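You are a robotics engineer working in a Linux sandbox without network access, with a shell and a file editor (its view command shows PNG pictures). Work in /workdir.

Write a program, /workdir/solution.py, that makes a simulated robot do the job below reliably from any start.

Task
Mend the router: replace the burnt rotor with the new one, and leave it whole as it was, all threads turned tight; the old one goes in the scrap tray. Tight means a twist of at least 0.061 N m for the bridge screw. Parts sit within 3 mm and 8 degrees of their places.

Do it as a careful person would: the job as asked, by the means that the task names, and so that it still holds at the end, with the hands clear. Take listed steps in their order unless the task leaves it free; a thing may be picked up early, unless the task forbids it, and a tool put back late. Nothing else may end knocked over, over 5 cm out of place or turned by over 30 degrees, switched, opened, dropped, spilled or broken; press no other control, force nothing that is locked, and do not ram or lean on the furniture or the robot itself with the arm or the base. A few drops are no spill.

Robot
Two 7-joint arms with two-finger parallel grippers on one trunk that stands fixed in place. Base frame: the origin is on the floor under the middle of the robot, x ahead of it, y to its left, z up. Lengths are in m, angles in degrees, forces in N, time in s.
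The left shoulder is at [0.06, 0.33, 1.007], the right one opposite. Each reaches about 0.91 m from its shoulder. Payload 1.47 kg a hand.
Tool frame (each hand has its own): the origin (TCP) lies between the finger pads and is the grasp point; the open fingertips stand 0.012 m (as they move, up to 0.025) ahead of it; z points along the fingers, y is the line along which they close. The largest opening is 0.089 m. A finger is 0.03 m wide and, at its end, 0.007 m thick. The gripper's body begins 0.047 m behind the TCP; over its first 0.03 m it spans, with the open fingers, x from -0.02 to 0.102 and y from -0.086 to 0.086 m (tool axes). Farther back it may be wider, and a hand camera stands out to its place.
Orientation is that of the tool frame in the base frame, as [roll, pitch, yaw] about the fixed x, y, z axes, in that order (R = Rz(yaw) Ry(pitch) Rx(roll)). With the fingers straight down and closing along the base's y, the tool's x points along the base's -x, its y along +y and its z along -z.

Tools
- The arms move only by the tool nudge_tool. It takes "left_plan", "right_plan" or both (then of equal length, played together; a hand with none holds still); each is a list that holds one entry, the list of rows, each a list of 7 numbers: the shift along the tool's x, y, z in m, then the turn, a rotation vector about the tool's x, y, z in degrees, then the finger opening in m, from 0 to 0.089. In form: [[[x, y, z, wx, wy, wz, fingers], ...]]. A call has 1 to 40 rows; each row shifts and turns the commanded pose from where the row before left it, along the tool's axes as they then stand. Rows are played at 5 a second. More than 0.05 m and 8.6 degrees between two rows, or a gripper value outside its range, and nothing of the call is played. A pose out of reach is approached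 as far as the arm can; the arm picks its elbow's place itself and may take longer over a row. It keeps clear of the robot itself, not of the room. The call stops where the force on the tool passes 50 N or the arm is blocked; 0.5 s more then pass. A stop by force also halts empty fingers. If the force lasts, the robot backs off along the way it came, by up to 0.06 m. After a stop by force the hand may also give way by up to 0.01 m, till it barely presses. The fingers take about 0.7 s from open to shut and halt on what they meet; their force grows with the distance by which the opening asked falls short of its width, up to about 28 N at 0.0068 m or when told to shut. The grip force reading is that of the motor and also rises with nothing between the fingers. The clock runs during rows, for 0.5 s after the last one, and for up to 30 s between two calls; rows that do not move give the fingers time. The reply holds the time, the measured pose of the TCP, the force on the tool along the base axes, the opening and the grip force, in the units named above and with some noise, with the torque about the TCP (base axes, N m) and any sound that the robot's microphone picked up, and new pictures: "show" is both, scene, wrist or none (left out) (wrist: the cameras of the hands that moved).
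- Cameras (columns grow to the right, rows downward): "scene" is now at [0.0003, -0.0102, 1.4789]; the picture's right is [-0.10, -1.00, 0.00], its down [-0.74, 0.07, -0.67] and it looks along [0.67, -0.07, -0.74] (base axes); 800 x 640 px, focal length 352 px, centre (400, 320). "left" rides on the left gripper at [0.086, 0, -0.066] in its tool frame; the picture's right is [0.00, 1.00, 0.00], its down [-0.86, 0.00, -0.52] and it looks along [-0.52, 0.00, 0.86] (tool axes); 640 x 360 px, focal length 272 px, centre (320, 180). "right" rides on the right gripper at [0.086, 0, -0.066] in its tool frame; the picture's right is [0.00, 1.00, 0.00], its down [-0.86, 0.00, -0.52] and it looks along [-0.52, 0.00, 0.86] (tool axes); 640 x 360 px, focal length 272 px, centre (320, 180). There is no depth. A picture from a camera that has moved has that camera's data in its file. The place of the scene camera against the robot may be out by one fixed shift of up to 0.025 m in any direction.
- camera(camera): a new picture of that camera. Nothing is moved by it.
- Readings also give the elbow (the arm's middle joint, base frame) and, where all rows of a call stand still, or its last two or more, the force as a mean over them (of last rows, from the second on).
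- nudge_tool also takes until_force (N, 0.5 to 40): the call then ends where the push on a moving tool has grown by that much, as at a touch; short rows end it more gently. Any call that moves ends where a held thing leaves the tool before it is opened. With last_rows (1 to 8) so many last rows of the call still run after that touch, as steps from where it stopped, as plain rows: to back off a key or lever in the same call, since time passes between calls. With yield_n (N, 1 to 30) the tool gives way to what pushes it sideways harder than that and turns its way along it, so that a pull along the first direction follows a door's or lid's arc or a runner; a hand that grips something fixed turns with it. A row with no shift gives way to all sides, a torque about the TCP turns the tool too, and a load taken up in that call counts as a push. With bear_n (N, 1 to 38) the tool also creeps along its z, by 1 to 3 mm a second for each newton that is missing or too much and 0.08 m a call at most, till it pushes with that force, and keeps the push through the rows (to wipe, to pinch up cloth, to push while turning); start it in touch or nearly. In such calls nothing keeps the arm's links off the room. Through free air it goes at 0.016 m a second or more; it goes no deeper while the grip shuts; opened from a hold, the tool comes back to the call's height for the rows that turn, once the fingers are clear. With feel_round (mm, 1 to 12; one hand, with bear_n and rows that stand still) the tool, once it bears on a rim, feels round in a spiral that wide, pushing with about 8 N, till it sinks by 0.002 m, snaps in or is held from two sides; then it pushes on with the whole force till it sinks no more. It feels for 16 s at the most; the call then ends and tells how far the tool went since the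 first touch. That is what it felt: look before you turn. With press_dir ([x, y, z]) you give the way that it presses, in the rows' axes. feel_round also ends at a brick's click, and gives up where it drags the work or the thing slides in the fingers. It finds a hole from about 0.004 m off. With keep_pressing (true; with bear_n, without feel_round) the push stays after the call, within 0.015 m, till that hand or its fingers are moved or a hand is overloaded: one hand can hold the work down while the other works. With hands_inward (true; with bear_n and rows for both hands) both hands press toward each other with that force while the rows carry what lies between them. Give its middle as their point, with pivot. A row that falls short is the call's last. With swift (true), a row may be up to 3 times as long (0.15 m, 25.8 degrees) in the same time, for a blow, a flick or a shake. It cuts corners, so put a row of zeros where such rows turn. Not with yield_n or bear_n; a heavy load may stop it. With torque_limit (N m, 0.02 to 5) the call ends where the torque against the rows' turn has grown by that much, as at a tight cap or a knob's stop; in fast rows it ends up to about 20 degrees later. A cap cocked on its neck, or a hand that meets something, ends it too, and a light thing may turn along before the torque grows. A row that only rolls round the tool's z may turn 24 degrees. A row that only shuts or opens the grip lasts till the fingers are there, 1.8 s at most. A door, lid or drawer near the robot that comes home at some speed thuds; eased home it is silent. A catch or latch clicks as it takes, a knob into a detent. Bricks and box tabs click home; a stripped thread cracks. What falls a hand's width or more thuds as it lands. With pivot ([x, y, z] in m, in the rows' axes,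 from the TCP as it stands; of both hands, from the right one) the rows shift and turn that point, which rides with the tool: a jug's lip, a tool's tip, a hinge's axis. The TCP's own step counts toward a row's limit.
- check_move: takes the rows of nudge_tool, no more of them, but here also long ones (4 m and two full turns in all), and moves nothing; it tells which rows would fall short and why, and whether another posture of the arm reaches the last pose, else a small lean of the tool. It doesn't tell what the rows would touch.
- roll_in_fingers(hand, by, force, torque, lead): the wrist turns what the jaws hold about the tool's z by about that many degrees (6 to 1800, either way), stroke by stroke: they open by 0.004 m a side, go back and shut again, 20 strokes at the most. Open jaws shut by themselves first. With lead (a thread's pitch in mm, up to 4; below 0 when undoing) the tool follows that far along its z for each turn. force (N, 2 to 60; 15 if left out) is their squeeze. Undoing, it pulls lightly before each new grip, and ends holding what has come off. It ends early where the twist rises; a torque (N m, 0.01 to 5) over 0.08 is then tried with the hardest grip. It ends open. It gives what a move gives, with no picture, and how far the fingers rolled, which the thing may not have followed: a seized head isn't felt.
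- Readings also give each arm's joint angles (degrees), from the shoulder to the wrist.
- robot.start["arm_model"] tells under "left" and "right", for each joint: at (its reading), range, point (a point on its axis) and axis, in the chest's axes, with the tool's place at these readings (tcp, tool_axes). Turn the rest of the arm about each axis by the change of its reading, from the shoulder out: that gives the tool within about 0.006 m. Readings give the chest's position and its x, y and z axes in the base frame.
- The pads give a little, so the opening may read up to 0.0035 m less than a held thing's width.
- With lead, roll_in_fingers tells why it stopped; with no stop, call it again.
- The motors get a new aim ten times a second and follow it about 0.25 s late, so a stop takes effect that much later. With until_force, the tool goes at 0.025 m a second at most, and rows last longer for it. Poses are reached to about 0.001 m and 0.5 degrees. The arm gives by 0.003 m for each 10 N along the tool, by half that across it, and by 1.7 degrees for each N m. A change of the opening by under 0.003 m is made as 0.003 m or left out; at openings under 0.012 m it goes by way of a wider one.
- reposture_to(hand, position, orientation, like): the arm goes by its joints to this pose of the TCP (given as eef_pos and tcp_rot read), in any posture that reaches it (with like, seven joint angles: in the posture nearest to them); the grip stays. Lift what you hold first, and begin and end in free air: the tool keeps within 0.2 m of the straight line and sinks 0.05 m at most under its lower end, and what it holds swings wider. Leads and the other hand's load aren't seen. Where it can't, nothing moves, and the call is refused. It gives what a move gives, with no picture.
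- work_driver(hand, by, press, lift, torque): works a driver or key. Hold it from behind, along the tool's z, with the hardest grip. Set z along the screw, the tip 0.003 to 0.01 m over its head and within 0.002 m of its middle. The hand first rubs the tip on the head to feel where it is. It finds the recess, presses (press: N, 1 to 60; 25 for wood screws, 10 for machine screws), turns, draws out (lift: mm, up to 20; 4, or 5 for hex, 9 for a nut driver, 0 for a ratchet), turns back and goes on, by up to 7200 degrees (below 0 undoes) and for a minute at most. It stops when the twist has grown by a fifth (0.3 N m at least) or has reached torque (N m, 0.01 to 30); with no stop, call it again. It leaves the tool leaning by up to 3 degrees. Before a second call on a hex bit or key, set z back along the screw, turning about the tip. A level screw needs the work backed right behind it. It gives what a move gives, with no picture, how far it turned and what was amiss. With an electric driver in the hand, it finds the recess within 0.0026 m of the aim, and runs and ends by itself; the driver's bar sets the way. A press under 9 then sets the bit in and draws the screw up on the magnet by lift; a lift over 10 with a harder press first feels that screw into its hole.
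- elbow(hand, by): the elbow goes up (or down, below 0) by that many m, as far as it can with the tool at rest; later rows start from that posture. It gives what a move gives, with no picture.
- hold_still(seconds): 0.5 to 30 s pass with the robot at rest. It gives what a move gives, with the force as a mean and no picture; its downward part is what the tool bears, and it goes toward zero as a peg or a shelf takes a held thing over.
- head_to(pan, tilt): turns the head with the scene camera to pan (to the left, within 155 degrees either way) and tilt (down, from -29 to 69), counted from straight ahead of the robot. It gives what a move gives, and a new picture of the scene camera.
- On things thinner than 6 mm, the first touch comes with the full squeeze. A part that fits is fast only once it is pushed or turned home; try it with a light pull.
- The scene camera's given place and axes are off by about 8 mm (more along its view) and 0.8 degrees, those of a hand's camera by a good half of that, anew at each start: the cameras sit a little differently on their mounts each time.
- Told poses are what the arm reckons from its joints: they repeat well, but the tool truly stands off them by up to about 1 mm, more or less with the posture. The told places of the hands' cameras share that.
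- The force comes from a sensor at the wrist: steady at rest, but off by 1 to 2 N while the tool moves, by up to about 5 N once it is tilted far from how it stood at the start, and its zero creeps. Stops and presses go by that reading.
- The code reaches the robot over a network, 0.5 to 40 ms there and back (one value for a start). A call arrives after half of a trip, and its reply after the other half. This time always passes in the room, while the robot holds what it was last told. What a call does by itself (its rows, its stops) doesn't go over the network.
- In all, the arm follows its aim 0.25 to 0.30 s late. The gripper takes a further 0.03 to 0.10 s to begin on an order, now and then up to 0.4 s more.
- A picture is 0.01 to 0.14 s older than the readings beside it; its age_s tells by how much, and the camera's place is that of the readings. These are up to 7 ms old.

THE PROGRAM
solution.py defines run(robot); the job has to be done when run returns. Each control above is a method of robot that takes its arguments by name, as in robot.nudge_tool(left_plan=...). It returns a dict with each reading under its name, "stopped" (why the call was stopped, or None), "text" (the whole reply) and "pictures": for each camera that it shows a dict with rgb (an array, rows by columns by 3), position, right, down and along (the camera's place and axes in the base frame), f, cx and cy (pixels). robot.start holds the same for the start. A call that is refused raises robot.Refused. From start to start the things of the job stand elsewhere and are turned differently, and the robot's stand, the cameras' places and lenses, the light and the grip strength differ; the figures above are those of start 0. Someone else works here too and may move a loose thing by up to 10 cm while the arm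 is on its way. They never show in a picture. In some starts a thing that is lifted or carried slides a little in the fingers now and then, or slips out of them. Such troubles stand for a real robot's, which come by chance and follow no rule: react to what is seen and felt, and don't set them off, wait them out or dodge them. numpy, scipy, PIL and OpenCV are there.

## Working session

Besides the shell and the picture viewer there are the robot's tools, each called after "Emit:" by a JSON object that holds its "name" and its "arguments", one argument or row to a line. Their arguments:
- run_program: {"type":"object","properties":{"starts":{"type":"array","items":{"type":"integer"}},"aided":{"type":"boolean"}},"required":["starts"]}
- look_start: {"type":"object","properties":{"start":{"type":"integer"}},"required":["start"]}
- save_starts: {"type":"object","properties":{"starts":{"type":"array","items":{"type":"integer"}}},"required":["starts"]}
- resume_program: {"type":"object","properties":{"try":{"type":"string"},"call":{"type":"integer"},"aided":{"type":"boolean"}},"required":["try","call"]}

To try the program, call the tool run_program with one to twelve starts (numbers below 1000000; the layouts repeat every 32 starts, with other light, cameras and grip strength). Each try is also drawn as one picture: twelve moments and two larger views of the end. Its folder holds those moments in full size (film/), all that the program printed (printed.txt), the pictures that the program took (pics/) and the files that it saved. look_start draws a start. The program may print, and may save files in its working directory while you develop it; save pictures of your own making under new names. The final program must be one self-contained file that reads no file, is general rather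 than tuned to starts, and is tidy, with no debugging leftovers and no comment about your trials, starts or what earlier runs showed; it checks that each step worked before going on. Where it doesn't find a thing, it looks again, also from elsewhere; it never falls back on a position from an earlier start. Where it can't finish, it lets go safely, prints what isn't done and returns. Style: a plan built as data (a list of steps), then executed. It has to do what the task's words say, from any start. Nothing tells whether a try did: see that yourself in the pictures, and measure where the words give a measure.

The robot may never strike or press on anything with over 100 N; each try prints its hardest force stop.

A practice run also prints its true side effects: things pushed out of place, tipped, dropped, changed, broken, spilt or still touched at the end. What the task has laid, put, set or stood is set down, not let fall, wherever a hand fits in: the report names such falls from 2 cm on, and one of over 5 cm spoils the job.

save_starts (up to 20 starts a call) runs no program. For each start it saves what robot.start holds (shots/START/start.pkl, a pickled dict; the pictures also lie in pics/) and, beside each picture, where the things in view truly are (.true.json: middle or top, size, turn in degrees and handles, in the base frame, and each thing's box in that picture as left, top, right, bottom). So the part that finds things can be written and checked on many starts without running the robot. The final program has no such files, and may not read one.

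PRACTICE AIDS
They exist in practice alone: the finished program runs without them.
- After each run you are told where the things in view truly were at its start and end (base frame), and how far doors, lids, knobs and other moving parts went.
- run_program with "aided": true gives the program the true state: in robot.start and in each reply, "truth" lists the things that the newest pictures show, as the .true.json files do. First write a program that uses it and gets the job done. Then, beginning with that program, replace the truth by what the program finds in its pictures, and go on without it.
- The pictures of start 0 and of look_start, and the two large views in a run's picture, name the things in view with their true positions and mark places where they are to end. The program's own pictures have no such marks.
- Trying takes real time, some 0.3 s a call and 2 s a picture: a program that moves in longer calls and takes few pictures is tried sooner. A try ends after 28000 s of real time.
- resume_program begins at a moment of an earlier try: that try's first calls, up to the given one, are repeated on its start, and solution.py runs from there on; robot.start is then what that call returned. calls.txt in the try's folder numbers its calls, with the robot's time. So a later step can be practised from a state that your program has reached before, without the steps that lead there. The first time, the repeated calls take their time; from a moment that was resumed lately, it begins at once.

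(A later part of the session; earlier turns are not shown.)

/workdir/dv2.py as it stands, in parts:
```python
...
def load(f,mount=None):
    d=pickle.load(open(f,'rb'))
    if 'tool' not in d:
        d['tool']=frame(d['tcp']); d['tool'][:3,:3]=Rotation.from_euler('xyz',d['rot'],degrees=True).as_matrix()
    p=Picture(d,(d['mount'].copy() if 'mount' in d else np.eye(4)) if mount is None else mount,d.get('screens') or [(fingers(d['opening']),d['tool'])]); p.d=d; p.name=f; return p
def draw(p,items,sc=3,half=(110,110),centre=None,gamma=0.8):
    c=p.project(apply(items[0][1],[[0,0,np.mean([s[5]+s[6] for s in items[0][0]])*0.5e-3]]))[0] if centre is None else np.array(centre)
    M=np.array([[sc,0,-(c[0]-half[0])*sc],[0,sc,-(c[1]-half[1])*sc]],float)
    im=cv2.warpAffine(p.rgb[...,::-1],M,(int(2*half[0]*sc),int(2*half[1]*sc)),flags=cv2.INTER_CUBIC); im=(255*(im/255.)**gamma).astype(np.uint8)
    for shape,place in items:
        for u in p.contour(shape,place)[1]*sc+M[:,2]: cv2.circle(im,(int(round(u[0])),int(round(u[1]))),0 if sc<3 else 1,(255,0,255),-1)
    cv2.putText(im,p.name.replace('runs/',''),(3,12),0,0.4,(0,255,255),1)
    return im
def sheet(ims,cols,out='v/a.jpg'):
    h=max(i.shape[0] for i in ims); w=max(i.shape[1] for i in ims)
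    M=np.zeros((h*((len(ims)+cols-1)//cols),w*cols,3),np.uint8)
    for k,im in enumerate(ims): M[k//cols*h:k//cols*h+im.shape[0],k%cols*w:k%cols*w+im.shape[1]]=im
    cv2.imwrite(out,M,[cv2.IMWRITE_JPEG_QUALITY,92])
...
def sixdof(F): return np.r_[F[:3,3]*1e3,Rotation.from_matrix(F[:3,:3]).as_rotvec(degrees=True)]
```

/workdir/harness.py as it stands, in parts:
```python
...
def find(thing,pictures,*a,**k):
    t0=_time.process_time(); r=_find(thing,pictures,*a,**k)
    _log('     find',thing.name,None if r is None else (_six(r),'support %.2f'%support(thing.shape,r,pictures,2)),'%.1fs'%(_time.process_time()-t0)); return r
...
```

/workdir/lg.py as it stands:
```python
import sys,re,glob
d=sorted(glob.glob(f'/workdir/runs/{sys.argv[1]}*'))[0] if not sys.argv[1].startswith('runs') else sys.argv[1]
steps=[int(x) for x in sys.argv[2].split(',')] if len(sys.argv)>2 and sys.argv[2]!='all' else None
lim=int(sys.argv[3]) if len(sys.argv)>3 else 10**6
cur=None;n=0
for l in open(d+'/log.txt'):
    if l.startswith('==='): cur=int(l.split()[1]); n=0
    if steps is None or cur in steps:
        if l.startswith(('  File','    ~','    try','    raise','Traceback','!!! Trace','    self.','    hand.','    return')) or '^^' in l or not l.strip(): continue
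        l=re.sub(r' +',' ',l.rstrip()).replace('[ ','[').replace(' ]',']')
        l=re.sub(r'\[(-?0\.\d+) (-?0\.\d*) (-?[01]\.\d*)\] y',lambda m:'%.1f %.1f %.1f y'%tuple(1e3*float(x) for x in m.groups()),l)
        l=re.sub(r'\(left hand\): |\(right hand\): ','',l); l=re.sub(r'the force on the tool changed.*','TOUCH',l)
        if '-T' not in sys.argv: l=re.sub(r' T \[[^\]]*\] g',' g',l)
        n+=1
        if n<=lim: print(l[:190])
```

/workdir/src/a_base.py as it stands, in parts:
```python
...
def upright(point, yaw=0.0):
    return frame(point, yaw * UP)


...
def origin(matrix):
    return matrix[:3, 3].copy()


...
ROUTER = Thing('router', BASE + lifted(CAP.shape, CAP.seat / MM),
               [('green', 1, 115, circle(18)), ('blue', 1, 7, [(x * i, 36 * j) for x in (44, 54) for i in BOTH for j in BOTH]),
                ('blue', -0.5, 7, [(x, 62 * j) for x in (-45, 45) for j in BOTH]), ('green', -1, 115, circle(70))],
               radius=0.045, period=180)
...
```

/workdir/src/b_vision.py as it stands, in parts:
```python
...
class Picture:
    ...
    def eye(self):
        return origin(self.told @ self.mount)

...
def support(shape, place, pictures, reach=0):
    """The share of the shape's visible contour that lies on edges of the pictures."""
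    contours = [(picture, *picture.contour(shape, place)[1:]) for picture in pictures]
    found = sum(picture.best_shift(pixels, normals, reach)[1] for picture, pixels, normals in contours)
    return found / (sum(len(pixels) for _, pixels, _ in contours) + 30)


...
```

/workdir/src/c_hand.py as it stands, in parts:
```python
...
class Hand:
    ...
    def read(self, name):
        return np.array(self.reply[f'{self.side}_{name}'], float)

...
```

```bash
cd /workdir && python lg.py 026_start8 8,17,18 | cut -c1-170; echo; python lg.py 024_start21 17,18 | cut -c1-170; echo; python lg.py 026_start0 17,18 | cut -c1-170 | head -30
```

```text
=== 8 set the bridge down (call 99, t 348)
 100 350.7 travel.move l n8 468.5 261.0 947.3 y99 l-0 e [-0.1 -0. -0.3] F [-0.1 -0.4 -0.2] g 0.0239
 T bearing bridge [(0.468, 0.261, 0.92, -81.0, 0)]
 T bridge screw [(0.465, 0.284, 0.916, 157.0, 0), (0.472, 0.239, 0.916, 154.0, 0)]
 picture p08_013.pkl
 HELD bridge was [-0.38 0.00 21.10 | -0.00 179.90 0.00] change [0.84 0.00 -0.06 | -0.00 -1.21 -0.00]
 102 352.4 set_down.move l n5 468.5 261.5 790.3 y99 l-0 e [-0.1 0.5 -0.4] F [0. -0.2 -0.1] g 0.0239
 T bearing bridge [(0.468, 0.262, 0.759, -81.0, 0)]
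 T bridge screw [(0.464, 0.285, 0.756, 158.0, 0), (0.471, 0.24, 0.756, 155.0, 0)]
 103 355.1 set_down.feel l n22 468.9 261.1 782.2 y99 l-0 e [0.3 0.1 13.5] F [-0.1 -0.2 0.5] g 0.0239 11 TOUCH
 T bearing bridge [(0.469, 0.261, 0.751, -81.0, 0)]
 T bridge screw [(0.464, 0.284, 0.751, 158.0, 1), (0.472, 0.239, 0.75, 155.0, 0)]
 104 356.7 set_down.fingers l n4 468.8 261.1 782.2 y99 l-0 e [0.2 0.1 0.] F [-0.2 -0.1 0.4] g 0.0414
 T bridge screw [(0.464, 0.284, 0.75, 158.0, 0), (0.472, 0.239, 0.75, 155.0, 0)]
 105 358.2 set_down.move l n5 468.7 260.6 832.1 y99 l-0 e [0.1 -0.4 -0.1] F [-0.1 -0.1 0.3] g 0.0414
 picture p08_014.pkl
=== 17 pick up the bridge (call 194, t 509)
 195 511.2 travel.move l n9 468.9 260.8 948.0 y99 l0 e [0.1 -0.7 -0.6] F [0. -0.2 0.1] g 0.046
 picture p17_035.pkl
 find bridge ('[468.80 260.79 739.60 | 0.00 0.00 99.09]', 'support 0.64') 0.2s
 197 513.3 pick_up.move l n6 469.1 260.5 828.4 y99 l0 e [0.3 -0.3 -0.2] F [-0.1 0. 0.4] g 0.046
 picture p17_036.pkl
 find bridge ('[468.54 261.07 739.60 | 0.00 0.00 99.25]', 'support 0.67') 0.1s
 199 514.7 pick_up.move l n3 469.1 260.4 828.4 y99 l0 e [0.6 -0.7 -0.2] F [-0.1 0. 0.4] g 0.046
 200 515.7 grasp.move l n2 469.2 260.5 807.6 y99 l0 e [0.7 -0.6 -1.] F [-0.2 0.1 0.6] g 0.046
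 201 518.2 grasp.feel l n10 469.3 260.7 777.7 y99 l0 e [0.8 -0.4 -0.9] F [-0.1 0. 0.2] g 0.046
 202 520.0 grasp.fingers l n4 469.3 260.7 777.6 y99 l0 e [0.8 -0.4 -1.] F [-0.2 0. 0.3] g 0.0239
 T bearing bridge [(0.469, 0.262, 0.751, -81.0, 0)]
 T bridge screw [(0.466, 0.284, 0.75, 159.0, 0), (0.473, 0.239, 0.751, 154.0, 11)]
 picture p17_037.pkl
 HELD bridge was [-0.59 0.00 20.00 | -0.00 179.70 0.00] change [0.56 0.00 0.08 | 0.00 -0.98 0.00]
 204 521.7 pick_up.move l n5 469.1 261.0 798.0 y99 l0 e [0.6 -0.1 -0.6] F [0. -0.1 -0.3] g 0.0239
 T bearing bridge [(0.469, 0.262, 0.771, -81.0, 0)]
 T bridge screw [(0.466, 0.285, 0.768, 159.0, 0), (0.473, 0.24, 0.768, 155.0, 0)]
=== 18 put the bridge on (call 204, t 522)
 205 523.1 travel.move l n11 473.7 251.2 946.5 y99 l-0 e [-74.9 158.3 -1.1] F [-0.3 0.1 0.4] g 0.0 5 the held thing left the tool; the comman
 T bearing bridge [(0.463, 0.261, 0.751, -83.0, 0)]
 T bridge screw [(0.461, 0.285, 0.75, -159.0, 0), (0.465, 0.238, 0.751, 155.0, 8)]
<run_path>.Dropped: stopped in row 5 the held thing left the tool; the commanded pose is now the measured one

=== 17 pick up the bridge (call 206, t 508)
 207 510.6 travel.move l n8 468.0 207.5 940.3 y99 l0 e [-0.6 0. 0.] F [0.7 -0.1 0.2] g 0.0461
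 picture p17_027.pkl
 find bridge ('[468.32 207.21 741.30 | 0.00 0.00 97.65]', 'support 0.66') 0.2s
 209 512.5 pick_up.move l n5 468.4 207.5 830.3 y99 l0 e [0.1 0.3 0.] F [0.2 0.1 0.] g 0.0461
 picture p17_028.pkl
 find bridge ('[468.13 206.46 741.30 | 0.00 0.00 97.58]', 'support 0.63') 0.1s
 211 513.8 pick_up.move l n3 467.8 206.4 830.2 y99 l0 e [-0.3 -0.1 -0.1] F [0.6 0.2 0.] g 0.0461
 212 514.8 grasp.move l n2 468.4 206.2 819.9 y98 l0 e [0.3 -0.3 -0.4] F [0.4 -0.3 0.2] g 0.0461
 213 515.8 settle.move l n2 467.6 206.3 810.3 y98 l0 e [-0.5 -0.2 0.] F [0.2 -0.1 0.3] g 0.0461
 214 516.8 settle.move l n2 468.7 205.9 810.6 y98 l0 e [0.6 -0.6 0.3] F [0.3 -0.2 0.2] g 0.0461
 215 517.7 settle.move l n2 468.6 206.0 810.6 y98 l0 e [0.5 -0.5 0.3] F [0.2 -0.2 0.2] g 0.0461
 216 518.7 settle.move l n2 467.6 206.2 810.6 y98 l0 e [-0.5 -0.3 0.3] F [0.2 0.2 0.1] g 0.0461
 217 519.7 settle.move l n2 467.9 207.1 809.6 y98 l0 e [-0.2 0.6 -0.7] F [0.2 -0.1 0.] g 0.0461
 218 522.2 grasp.feel l n10 468.3 206.0 779.5 y98 l0 e [0.2 -0.5 -0.8] F [0.8 -0.2 -0.2] g 0.0461
 219 523.2 settle.move l n2 468.4 205.9 779.8 y98 l0 e [0.3 -0.6 -0.5] F [0.9 0. -0.1] g 0.0461
 220 524.2 settle.move l n2 468.4 205.9 779.8 y98 l0 e [0.3 -0.6 -0.5] F [1. -0.1 -0.1] g 0.0461
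 221 525.2 settle.move l n2 467.4 206.3 780.8 y98 l0 e [-0.7 -0.2 0.5] F [0.7 -0.3 -0.1] g 0.0461
 222 526.1 settle.move l n2 468.8 207.0 780.7 y98 l0 e [0.7 0.5 0.4] F [0.5 0. -0.3] g 0.0461
 223 527.1 settle.move l n2 467.2 206.6 779.9 y98 l0 e [-0.9 0.1 -0.4] F [0.4 0.1 0.] g 0.0461
 224 528.9 grasp.fingers l n4 468.5 206.2 780.8 y98 l0 e [0.4 -0.3 0.5] F [0.8 -0.4 0.7] g 0.0239
 T bearing bridge [(0.468, 0.208, 0.751, -82.0, 1)]
 T bridge screw [(0.464, 0.231, 0.75, 161.0, 0), (0.471, 0.186, 0.751, 159.0, 0)]
 225 530.5 pick_up.move l n5 468.9 206.3 800.3 y98 l0 e [0.8 -0.2 0.] F [0.4 0.2 -0.3] g 0.0239
 T bearing bridge [(0.468, 0.208, 0.771, -82.0, 1)]
 T bridge screw [(0.465, 0.231, 0.767, 161.0, 1), (0.471, 0.186, 0.767, 159.0, 1)]
=== 18 put the bridge on (call 225, t 530)
 226 532.1 travel.move l n11 492.9 156.7 949.8 y99 l-0 e [-55.6 114.1 0.5] F [0.6 0. 0.4] g 0.0 thud 6 the held thing left the tool; the comman
 T bearing bridge [(0.474, 0.209, 0.751, -80.0, 76)]
 T bridge screw [(0.472, 0.231, 0.75, 136.0, 76), (0.481, 0.186, 0.749, 107.0, 76)]
<run_path>.Dropped: stopped in row 6 the held thing left the tool; the commanded pose is now the measured one

=== 17 pick up the bridge (call 215, t 536)
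 216 538.6 travel.move l n8 504.9 -34.3 949.9 y99 l0 e [0.3 -0.3 1.] F [0.5 -0.4 -0.1] g 0.0461
 picture p17_035.pkl
 find bridge ('[504.12 -34.49 739.85 | 0.00 0.00 99.27]', 'support 0.71') 0.3s
 218 540.7 pick_up.move l n6 504.0 -34.5 829.8 y99 l0 e [-0.1 -0. 0.9] F [0. -0.7 -0.6] g 0.0461
 picture p17_036.pkl
 find bridge ('[503.99 -35.07 739.85 | 0.00 0.00 99.82]', 'support 0.58') 0.1s
 220 542.0 pick_up.move l n3 504.0 -34.5 829.9 y99 l0 e [0. 0.6 1.] F [0.1 -0.6 -0.5] g 0.0461
 221 543.0 grasp.move l n2 504.4 -34.9 809.7 y100 l0 e [0.4 0.2 0.8] F [0. -0.4 -0.3] g 0.0461
 222 545.5 grasp.feel l n10 503.9 -35.2 780.1 y100 l0 e [-0.1 -0.1 1.2] F [0.3 -0.7 -0.7] g 0.0461
 223 547.2 grasp.fingers l n4 503.8 -35.1 780.0 y100 l0 e [-0.2 -0. 1.1] F [0. -0.7 -0.5] g 0.0239
 T bearing bridge [(0.504, -0.034, 0.751, -81.0, 0)]
 picture p17_037.pkl
 HELD bridge was [-0.04 0.03 22.15 | -0.00 179.90 0.16] change [0.49 0.00 -0.05 | -0.00 -2.25 0.00]
 225 548.9 pick_up.move l n5 503.5 -35.0 799.7 y100 l0 e [-0.5 0.1 0.8] F [0.2 -0.8 -0.9] g 0.0239
 T bearing bridge [(0.504, -0.034, 0.771, -81.0, 0)]
 T bridge screw [(0.5, -0.011, 0.767, 165.0, 0), (0.508, -0.056, 0.767, 159.0, 0)]
=== 18 put the bridge on (call 225, t 549)
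 226 551.4 travel.move l n10 648.4 -6.0 948.2 y99 l-0 e [-0. 0.1 0.3] F [0.2 -0.6 -0.9] g 0.0239
 T bearing bridge [(0.648, -0.005, 0.919, -81.0, 0)]
 T bridge screw [(0.646, 0.017, 0.916, 164.0, 0), (0.653, -0.028, 0.916, 158.0, 0)]
 picture p18_038.pkl
 HELD bridge was [-0.04 0.03 22.15 | -0.00 179.90 0.16] change [-0.22 -0.00 0.42 | 0.00 0.64 -0.00]
 228 552.8 put_in.move l n4 648.4 -5.8 915.7 y99 l-0 e [-0. 0.3 0.7] F [0.1 -0.3 -0.9] g 0.0239
 T bearing bridge [(0.648, -0.005, 0.887, -81.0, 0)]
 T bridge screw [(0.646, 0.017, 0.883, 164.0, 0), (0.653, -0.028, 0.883, 158.0, 0)]
 picture p18_039.pkl
 HELD bridge was [-0.04 0.03 22.15 | -0.00 179.90 0.16] change [-0.62 -0.00 0.46 | 0.00 1.01 -0.00]
 230 553.8 put_in.move l n2 648.7 -6.2 909.1 y99 l-0 e [0.3 -0.1 1.1] F [0. -0.5 -0.6] g 0.0239
 T bearing bridge [(0.649, -0.005, 0.88, -81.0, 0)]
```

```bash
cd /workdir && grep -l "def trial" runs/01*/solution.py; cut -c1-150 runs/018_start8/printed.txt | grep -v "^ l .*e \[" | sed 's/stopped in row/S/' | head -60; python lg.py 026_start0 22 22 | cut -c1-150;  python lg.py 026_start9 16 | cut -c1-150
```

```text
runs/018_start8/solution.py
burnt rotor (0, 2) l [0.5484 0.0953 0.9301] e [-0.1 -0.9 73.1] [-0.2 -0.1 -0.2] F [ 0.1 -0.2 -3.4] T [ 0.02  0.   -0.01] g 0.0228 19.9 J7 -62.9  stopp
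     [([0.548, 0.097, 0.883], -81.0, 2)]
burnt rotor (2, 0) l [0.5506 0.0935 0.9002] e [ 0.1  0.5 43.2] [0.1 0.4 0.3] F [-0.8 -0.2 -2.5] T [-0.02  0.04 -0.02] g 0.0228 20.0 J7 -63.3  stopped 
     [([0.55, 0.094, 0.854], -80.0, 1)]
burnt rotor (0, -3.5) l [0.5485 0.0905 0.9304] e [-0.1  0.3 73.4] [-0.2 -0.3  0. ] F [ 0.3 -0.2 -2.5] T [ 0.04 -0.04 -0.02] g 0.0228 19.9 J7 -62.0  st
     [([0.549, 0.091, 0.884], -81.0, 0)]
burnt rotor (3.5, 0) l [0.553  0.0938 0.9026] e [ 0.2 -0.1 45.6] [ 0.3 -0.2 -0.1] F [-0.2 -0.1 -2.6] T [ 0.   -0.03 -0.01] g 0.0228 19.7 J7 -63.4  sto
     [([0.553, 0.094, 0.856], -81.0, 1)]
burnt rotor (0, 0) l [0.5487 0.0939 0.8565] e [-0.2  0.3 -0.5] [-0.3  0.2 -0. ] F [-0.3 -0.2 -3.1] T [ 0.04 -0.06 -0.01] g 0.0228 20.0 J7 -64.3  
     [([0.549, 0.094, 0.81], -81.0, 0)]
REL [([0.549, 0.094, 0.81], -81.0, 0)]
brush ring (0, 1.5) l [0.5482 0.0955 0.8858] e [-0.3  0.4 33.8] [ 0.1  0.1 -0. ] F [ 0.  -0.1  0.9] T [ 0.02 -0.03 -0.02] g 0.0559 19.9 J7 -63.2  stop
     [([0.548, 0.096, 0.863], -81.0, 1)]
brush ring (1.5, 0) l [0.551  0.0942 0.886 ] e [ 0.5 -0.4 34. ] [-0.4  0.   0. ] F [-0.1  0.1  0.4] T [ 0.   -0.05  0.  ] g 0.0559 20.2 J7 -64.0  stop
     [([0.551, 0.094, 0.863], -81.0, 0)]
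brush ring (0, -3) l [0.55   0.0911 0.8861] e [ 0.5  0.1 34.1] [0.1 0.1 0. ] F [-0.3 -0.1  0.7] T [ 0.04 -0.01 -0.01] g 0.0559 19.9 J7 -63.3  stopped 
     [([0.55, 0.091, 0.863], -81.0, 1)]
brush ring (3, 0) l [0.5522 0.0931 0.886 ] e [-0.3 -0.3 34. ] [ 0.2 -0.4  0. ] F [ 0.2 -0.3  0.4] T [ 0.07  0.   -0.02] g 0.0559 19.9 J7 -63.5  stoppe
     [([0.552, 0.093, 0.863], -81.0, 0)]
brush ring (0, 0, 4) l [0.55   0.0938 0.8858] e [ 0.1 -0.3 33.8] [-0.   0.6 -0.2] F [ 0.1 -0.4  0.7] T [ 0.06 -0.01 -0.02] g 0.0559 19.6 J7 -59.9  sto
     [([0.55, 0.094, 0.863], -77.0, 1)]
brush ring (0, 0) l [0.5499 0.094  0.8857] e [ 0.4  0.5 33.7] [ 0.2 -0.1 -0.1] F [-0.6 -0.1  0.4] T [ 0.04  0.   -0.01] g 0.0559 19.4 J7 -63.3  stoppe
     [([0.55, 0.094, 0.863], -81.0, 0)]
REL [([0.548, 0.094, 0.835], -81.0, 0)]
bearing bridge (0, 1) l [0.5494 0.096  0.9029] e [-0.5  0.8 19.9] [-0.3 -0.4  0.1] F [-0.2  0.  -0.3] T [ 0.   -0.03 -0.02] g 0.0239 19.9 J7 -63.6  st
     [([0.55, 0.095, 0.876], -82.0, 1)]
bearing bridge (1, 0) l [0.5499 0.094  0.8898] e [-0.4 -1.7  6.8] [0.3 0.2 0.1] F [-0.8  0.1  0.6] T [ 0.03 -0.04 -0.02] g 0.0239 19.6 J7 -63.3  stopp
     [([0.55, 0.093, 0.863], -82.0, 1)]
bearing bridge (0, -2) l [0.5493 0.0925 0.9008] e [ 0.2  1.3 17.8] [-0.2  0.1 -0.4] F [-0.7  0.4 -0.3] T [ 0.01 -0.04 -0.01] g 0.0239 19.8 J7 -62.9  s
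     [([0.549, 0.092, 0.874], -82.0, 1)]
bearing bridge (-2, 0) l [0.5478 0.0942 0.885 ] e [ 0.6 -0.6  2. ] [ 0.1 -0.3  0.4] F [0.9 0.4 1.1] T [ 0.03 -0.1   0.03] g 0.0239 19.8 J7 -62.6  stop
     [([0.548, 0.094, 0.858], -82.0, 0)]
bearing bridge (0, 0, 3) l [0.5496 0.0944 0.9031] e [-0.6 -0.1 20.1] [ 0.2  0.  -0. ] F [-0.8  0.1  0.3] T [-0.01 -0.02 -0.02] g 0.0239 19.8 J7 -58.9 
     [([0.55, 0.094, 0.874], -81.0, 9)]
bearing bridge (0, 0, -5) l [0.5486 0.0938 0.8951] e [-0.1 -0.1 12.1] [-0.4  0.1 -0.2] F [-0.3  0.  -0.3] T [ 0.   -0.03 -0.01] g 0.0239 19.9 J7 -67.5
     [([0.549, 0.093, 0.866], -89.0, 7)]
bearing bridge (0, 0) l [0.5477 0.095  0.8901] e [-0.5  0.5  7.1] [ 0.4 -0.   0.1] F [-0.5 -0.4  0.4] T [0.03 0.01 0.01] g 0.0239 19.7 J7 -62.5  stopp
     [([0.548, 0.094, 0.861], -84.0, 5)]
REL [([0.548, 0.093, 0.858], -81.0, 0)] [([0.543, 0.116, 0.862], 163.0, 16), ([0.552, 0.071, 0.859], 149.0, 0)]
=== 22 put the cap on (call 286, t 833)
 287 836.0 travel.move l n11 648.7 -6.1 958.0 y99 l0 e [0.3 0. 0.7] F [0.5 -0.5 -1.2] g 0.0661
 T router cap [(0.649, -0.008, 0.947, -81.0, 0)]
 T bridge screw [(0.652, -0.029, 0.854, 129.0, 0)]
 picture p22_044.pkl
 HELD cap was [0.01 0.07 10.85 | -0.00 -179.90 -0.16] change [-1.64 0.00 0.48 | 0.00 -0.06 0.00]
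 289 837.4 put_in.move l n4 648.5 -5.5 928.8 y99 l0 e [0.1 0.6 0.1] F [0.2 -0.6 -1.] g 0.0661
 T router cap [(0.649, -0.007, 0.918, -81.0, 0)]
 picture p22_045.pkl
 HELD cap was [0.01 0.07 10.85 | -0.00 -179.90 -0.16] change [-1.95 0.00 1.01 | -0.00 0.05 0.00]
 291 838.5 put_in.move l n2 648.6 -5.6 921.9 y99 l0 e [0.2 0.5 0.2] F [-0.1 -0.6 -1.3] g 0.0661
 T router cap [(0.649, -0.007, 0.911, -81.0, 0)]
 292 847.0 put_in.feel l n40 648.2 -5.5 881.0 y99 l0 e [-0.2 0.6 18.3] F [0. -0.2 -0.8] g 0.0661
 T router cap [(0.649, -0.007, 0.87, -81.0, 0)]
 293 850.2 put_in.feel l n19 648.5 -5.4 871.2 y99 l0 e [0.1 0.7 8.5] F [0.1 -0.1 -1.2] g 0.0661 13 TOUCH
 T brush ring [(0.649, -0.006, 0.835, -81.0, 0)]
 T router cap [(0.649, -0.007, 0.86, -81.0, 0)]
 MISSED [0.7 -0.1 4.5]
 294 851.1 put_in.move l n2 648.3 -6.7 874.6 y99 l0 e [-0.1 -0.6 0.4] F [-0.1 -0.7 -1.2] g 0.0661
 T router cap [(0.649, -0.008, 0.864, -81.0, 0)]
 295 852.1 put_in.move l n2 648.4 -6.6 874.4 y99 l0 e [-0.1 -0.3 0.2] F [0.1 -0.8 -1.5] g 0.0661
 296 853.7 put_in.feel l n12 648.6 -5.7 871.8 y99 l0 e [0.1 0.6 9.1] F [-0.3 0.4 -0.6] g 0.0661 5 TOUCH
=== 16 put the brush ring on (call 170, t 476)
 171 479.7 travel.move l n14 648.4 44.9 939.4 y99 l-0 e [-0.3 -0.4 -0.1] F [0. 0.2 -0.3] g 0.056
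 T brush ring [(0.648, 0.045, 0.92, -81.0, 0)]
 picture p16_032.pkl
 HELD brush ring was [0.81 -0.00 14.00 | -0.00 179.90 -0.00] change [0.65 0.00 -1.37 | -0.00 1.05 0.00]
 173 481.3 put_in.move l n5 648.1 45.3 891.9 y99 l-0 e [-0.6 -0. -0.1] F [0. 0.3 -0.4] g 0.056
 T brush ring [(0.648, 0.045, 0.873, -81.0, 0)]
 picture p16_033.pkl
 HELD brush ring was [0.81 -0.00 14.00 | -0.00 179.90 -0.00] change [0.50 -0.00 -1.53 | -0.00 1.15 0.00]
 175 482.4 put_in.move l n2 648.3 45.1 884.8 y99 l-0 e [-0.4 -0.2 -0.2] F [-0.4 0.4 -0.6] g 0.056
 T brush ring [(0.648, 0.045, 0.865, -81.0, 0)]
 176 484.2 put_in.feel l n35 648.7 44.4 881.6 y99 l-0 e [-0. -0.9 31.6] F [-0.1 -0.9 0.8] g 0.056 7 TOUCH
 T brush ring [(0.648, 0.045, 0.862, -81.0, 0)]
 MISSED [-0.95 0.27 27.6]
 177 485.2 put_in.move l n2 648.8 45.5 884.3 y99 l-0 e [0.1 0.2 -0.3] F [-0.1 0.1 -0.6] g 0.056
 T brush ring [(0.648, 0.046, 0.865, -81.0, 0)]
 178 486.1 put_in.move l n2 648.8 45.4 884.2 y99 l-0 e [0.1 -0.1 -0.4] F [-0.1 0.3 -0.5] g 0.056
 179 487.8 put_in.feel l n35 648.3 45.7 882.4 y99 l-0 e [-0.4 0.2 32.4] F [-0.3 -0.3 0.3] g 0.056 6 TOUCH
 T brush ring [(0.648, 0.046, 0.863, -81.0, 0)]
 MISSED [0.4 0.41 28.4]
 180 488.8 put_in.move l n2 648.6 45.8 885.3 y99 l-0 e [-0.1 0.3 -0.1] F [-0.3 0.1 -0.3] g 0.056
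 T brush ring [(0.648, 0.046, 0.866, -81.0, 0)]
 181 489.7 put_in.move l n2 648.6 45.8 885.2 y99 l-0 e [-0.3 0.7 -0.2] F [-0.2 0.1 -0.4] g 0.056
 182 491.5 put_in.feel l n36 649.0 45.8 882.3 y99 l-0 e [0.1 0.7 32.3] F [-0.1 -0.1 0.2] g 0.056 6 TOUCH
 T brush ring [(0.648, 0.046, 0.863, -81.0, 0)]
 MISSED [0.38 -0.3 28.3]
 183 492.5 put_in.move l n2 648.8 45.6 885.4 y99 l-0 e [-0.1 0.5 0.1] F [0.2 0.1 -0.5] g 0.056
 T brush ring [(0.648, 0.046, 0.866, -81.0, 0)]
 184 493.4 put_in.move l n2 648.8 45.6 885.4 y99 l-0 e [-0.2 0.7 0.1] F [-0.2 0.1 -0.2] g 0.056
 185 495.0 put_in.feel l n36 648.7 45.6 882.4 y99 l-0 e [-0.3 0.7 32.4] F [0. 0.3 0.3] g 0.056 5 TOUCH
 T brush ring [(0.648, 0.046, 0.863, -81.0, 0)]
 MISSED [0.23 0.03 28.4]
 186 495.9 put_in.move l n2 648.8 45.4 885.4 y99 l-0 e [-0.2 0.5 0.] F [-0.5 0.2 -0.7] g 0.056
 T brush ring [(0.648, 0.046, 0.866, -81.0, 0)]
 187 496.9 put_in.move l n2 648.8 45.4 885.3 y99 l-0 e [-0.2 0.5 -0.1] F [-0.6 0.4 -0.7] g 0.056
 188 498.4 put_in.feel l n36 649.1 45.3 882.1 y99 l-0 e [0.1 0.4 32.1] F [0.1 -0.5 -0.3] g 0.056 5 TOUCH
 T brush ring [(0.649, 0.045, 0.863, -81.0, 0)]
 MISSED [-0.13 -0.27 28.1]
 189 499.4 put_in.move l n2 649.0 45.3 885.4 y99 l-0 e [0. 0.4 0.3] F [-0.4 0.1 -0.5] g 0.056
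 T brush ring [(0.649, 0.046, 0.866, -81.0, 0)]
 190 500.3 put_in.move l n2 648.5 46.6 884.9 y99 l-0 e [-0. 0.1 -0.2] F [-0.3 0. -0.6] g 0.056
 T brush ring [(0.648, 0.047, 0.866, -81.0, 0)]
 191 502.1 put_in.feel l n36 648.6 46.6 882.3 y99 l-0 e [0.1 0.1 32.3] F [0.2 0.1 0.4] g 0.056 6 TOUCH
 T brush ring [(0.648, 0.047, 0.863, -81.0, 0)]
 MISSED [1.24 -0.03 28.3]
 192 503.1 put_in.move l n2 647.9 46.9 885.2 y99 l-0 e [-0.6 0.4 -0.1] F [-0.2 0.1 -0.5] g 0.056
 T brush ring [(0.647, 0.047, 0.866, -81.0, 0)]
 193 504.1 put_in.move l n2 648.3 44.8 885.1 y99 l-0 e [-0.9 0.2 -0.2] F [-0.8 -0.2 -0.7] g 0.056
 T brush ring [(0.648, 0.045, 0.866, -81.0, 0)]
 194 511.3 put_in.feel l n36 649.1 44.5 854.4 y99 l-0 e [-0.1 -0.1 4.4] F [-0.5 0.1 0.2] g 0.056 34 TOUCH
 T brush ring [(0.649, 0.045, 0.835, -81.0, 0)]
 195 513.1 put_in.fingers l n4 649.1 44.5 854.4 y99 l-0 e [-0.1 -0.1 0.] F [-0.6 0.1 0.] g 0.074
 196 514.6 put_in.move l n5 649.2 44.9 903.9 y99 l-0 e [-0. 0.3 -0.5] F [0. 0.1 -0.3] g 0.074
 T bridge screw [(0.545, 0.231, 0.75, 167.0, 0), (0.552, 0.186, 0.751, 154.0, 3)]
 picture p16_034.pkl
```

```bash
cd /workdir && python -c "
import pickle,pprint
d=pickle.load(open('shots/3/start.pkl','rb'))
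m=d['arm_model']['right']
pprint.pprint(m,width=200)
print(d['right_joint angles'],d['right_eef_pos'],d['right_tcp_rot'])
"; grep -n "def ik\|def fk" *.py old/*.py
```

```text
{'at': [34.99, -7.3, 4.03, 91.2, 0.5, 96.11, -140.97],
 'axis': [[0.0, 0.0, 1.0], [-0.5735, 0.8192, 0.0], [-0.1041, -0.0729, 0.9919], [-0.6292, 0.7772, -0.0089], [0.7723, 0.6264, 0.106], [-0.6299, 0.7766, -0.0003], [-0.0001, -0.0005, -1.0]],
 'point': [[0.06, -0.33, 0.0], [0.06, -0.33, 0.0], [0.0295, -0.3514, 0.2906], [0.0699, -0.3185, 0.2973], [0.3276, -0.1086, 0.4107], [0.3276, -0.1086, 0.4107], [0.3866, -0.0608, 0.3136]],
 'range': [[-175.0, 175.0], [-116.0, 118.0], [-175.0, 175.0], [-3.0, 181.0], [-175.0, 175.0], [-95.0, 178.0], [-175.0, 175.0]],
 'slides': [False, False, False, False, False, False, False],
 'tcp': [0.3866, -0.0609, 0.1638],
 'tool_axes': [[-1.0, -0.0003, 0.0001], [-0.0003, 1.0, -0.0005], [-0.0001, -0.0005, -1.0]]}
[35.0, -7.3, 4.0, 91.2, 0.5, 96.1, -141.0] [0.3865, -0.0608, 1.1706] [-180.0, 0.0, -180.0]
```

```bash
cd /workdir && cat > t.py <<'E'
exec(open('dv2.py').read())
ims=[]
for r in ('026_start1','026_start11'):
    ps=[load(f) for f in sorted(glob.glob(f'runs/{r}/p00_*.pkl'))]
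    for p in ps: p.mount[:]=np.eye(4); p.screens=p.screens[:1]
    pl=find(ROUTER,ps[:2],(0.62,0.05,0.74),0.25); print(sixdof(pl))
    print([ (y,round(support(ROUTER.shape,upright(origin(pl),y),ps[:2],8),2)) for y in range(0,180,9)])
    print([ (y,round(support(ROUTER.shape,upright(origin(pl),y),ps,12),2)) for y in range(0,180,9)])
    ims+=[draw(p,[(ROUTER.shape,pl)],sc=2,half=(110,90)) for p in ps[:2]]
sheet(ims,4)
E
python t.py
```

```text
[602.536  38.841 740.      0.      0.     27.272]
[(0, np.float64(0.45)), (9, np.float64(0.39)), (18, np.float64(0.43)), (27, np.float64(0.47)), (36, np.float64(0.45)), (45, np.float64(0.43)), (54, np.float64(0.41)), (63, np.float64(0.42)), (72, np.float64(0.41)), (81, np.float64(0.43)), (90, np.float64(0.52)), (99, np.float64(0.62)), (108, np.float64(0.51)), (117, np.float64(0.47)), (126, np.float64(0.43)), (135, np.float64(0.42)), (144, np.float64(0.43)), (153, np.float64(0.43)), (162, np.float64(0.44)), (171, np.float64(0.46))]
[(0, np.float64(0.45)), (9, np.float64(0.39)), (18, np.float64(0.43)), (27, np.float64(0.47)), (36, np.float64(0.45)), (45, np.float64(0.43)), (54, np.float64(0.41)), (63, np.float64(0.42)), (72, np.float64(0.41)), (81, np.float64(0.43)), (90, np.float64(0.52)), (99, np.float64(0.62)), (108, np.float64(0.51)), (117, np.float64(0.47)), (126, np.float64(0.43)), (135, np.float64(0.42)), (144, np.float64(0.43)), (153, np.float64(0.43)), (162, np.float64(0.44)), (171, np.float64(0.46))]
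[654.213  -9.996 740.      0.      0.     22.064]
[(0, np.float64(0.4)), (9, np.float64(0.35)), (18, np.float64(0.34)), (27, np.float64(0.35)), (36, np.float64(0.34)), (45, np.float64(0.31)), (54, np.float64(0.32)), (63, np.float64(0.34)), (72, np.float64(0.35)), (81, np.float64(0.36)), (90, np.float64(0.4)), (99, np.float64(0.5)), (108, np.float64(0.41)), (117, np.float64(0.35)), (126, np.float64(0.32)), (135, np.float64(0.31)), (144, np.float64(0.35)), (153, np.float64(0.33)), (162, np.float64(0.37)), (171, np.float64(0.4))]
[(0, np.float64(0.4)), (9, np.float64(0.35)), (18, np.float64(0.34)), (27, np.float64(0.35)), (36, np.float64(0.34)), (45, np.float64(0.31)), (54, np.float64(0.32)), (63, np.float64(0.34)), (72, np.float64(0.35)), (81, np.float64(0.36)), (90, np.float64(0.4)), (99, np.float64(0.5)), (108, np.float64(0.41)), (117, np.float64(0.35)), (126, np.float64(0.32)), (135, np.float64(0.31)), (144, np.float64(0.35)), (153, np.float64(0.33)), (162, np.float64(0.37)), (171, np.float64(0.4))]
```

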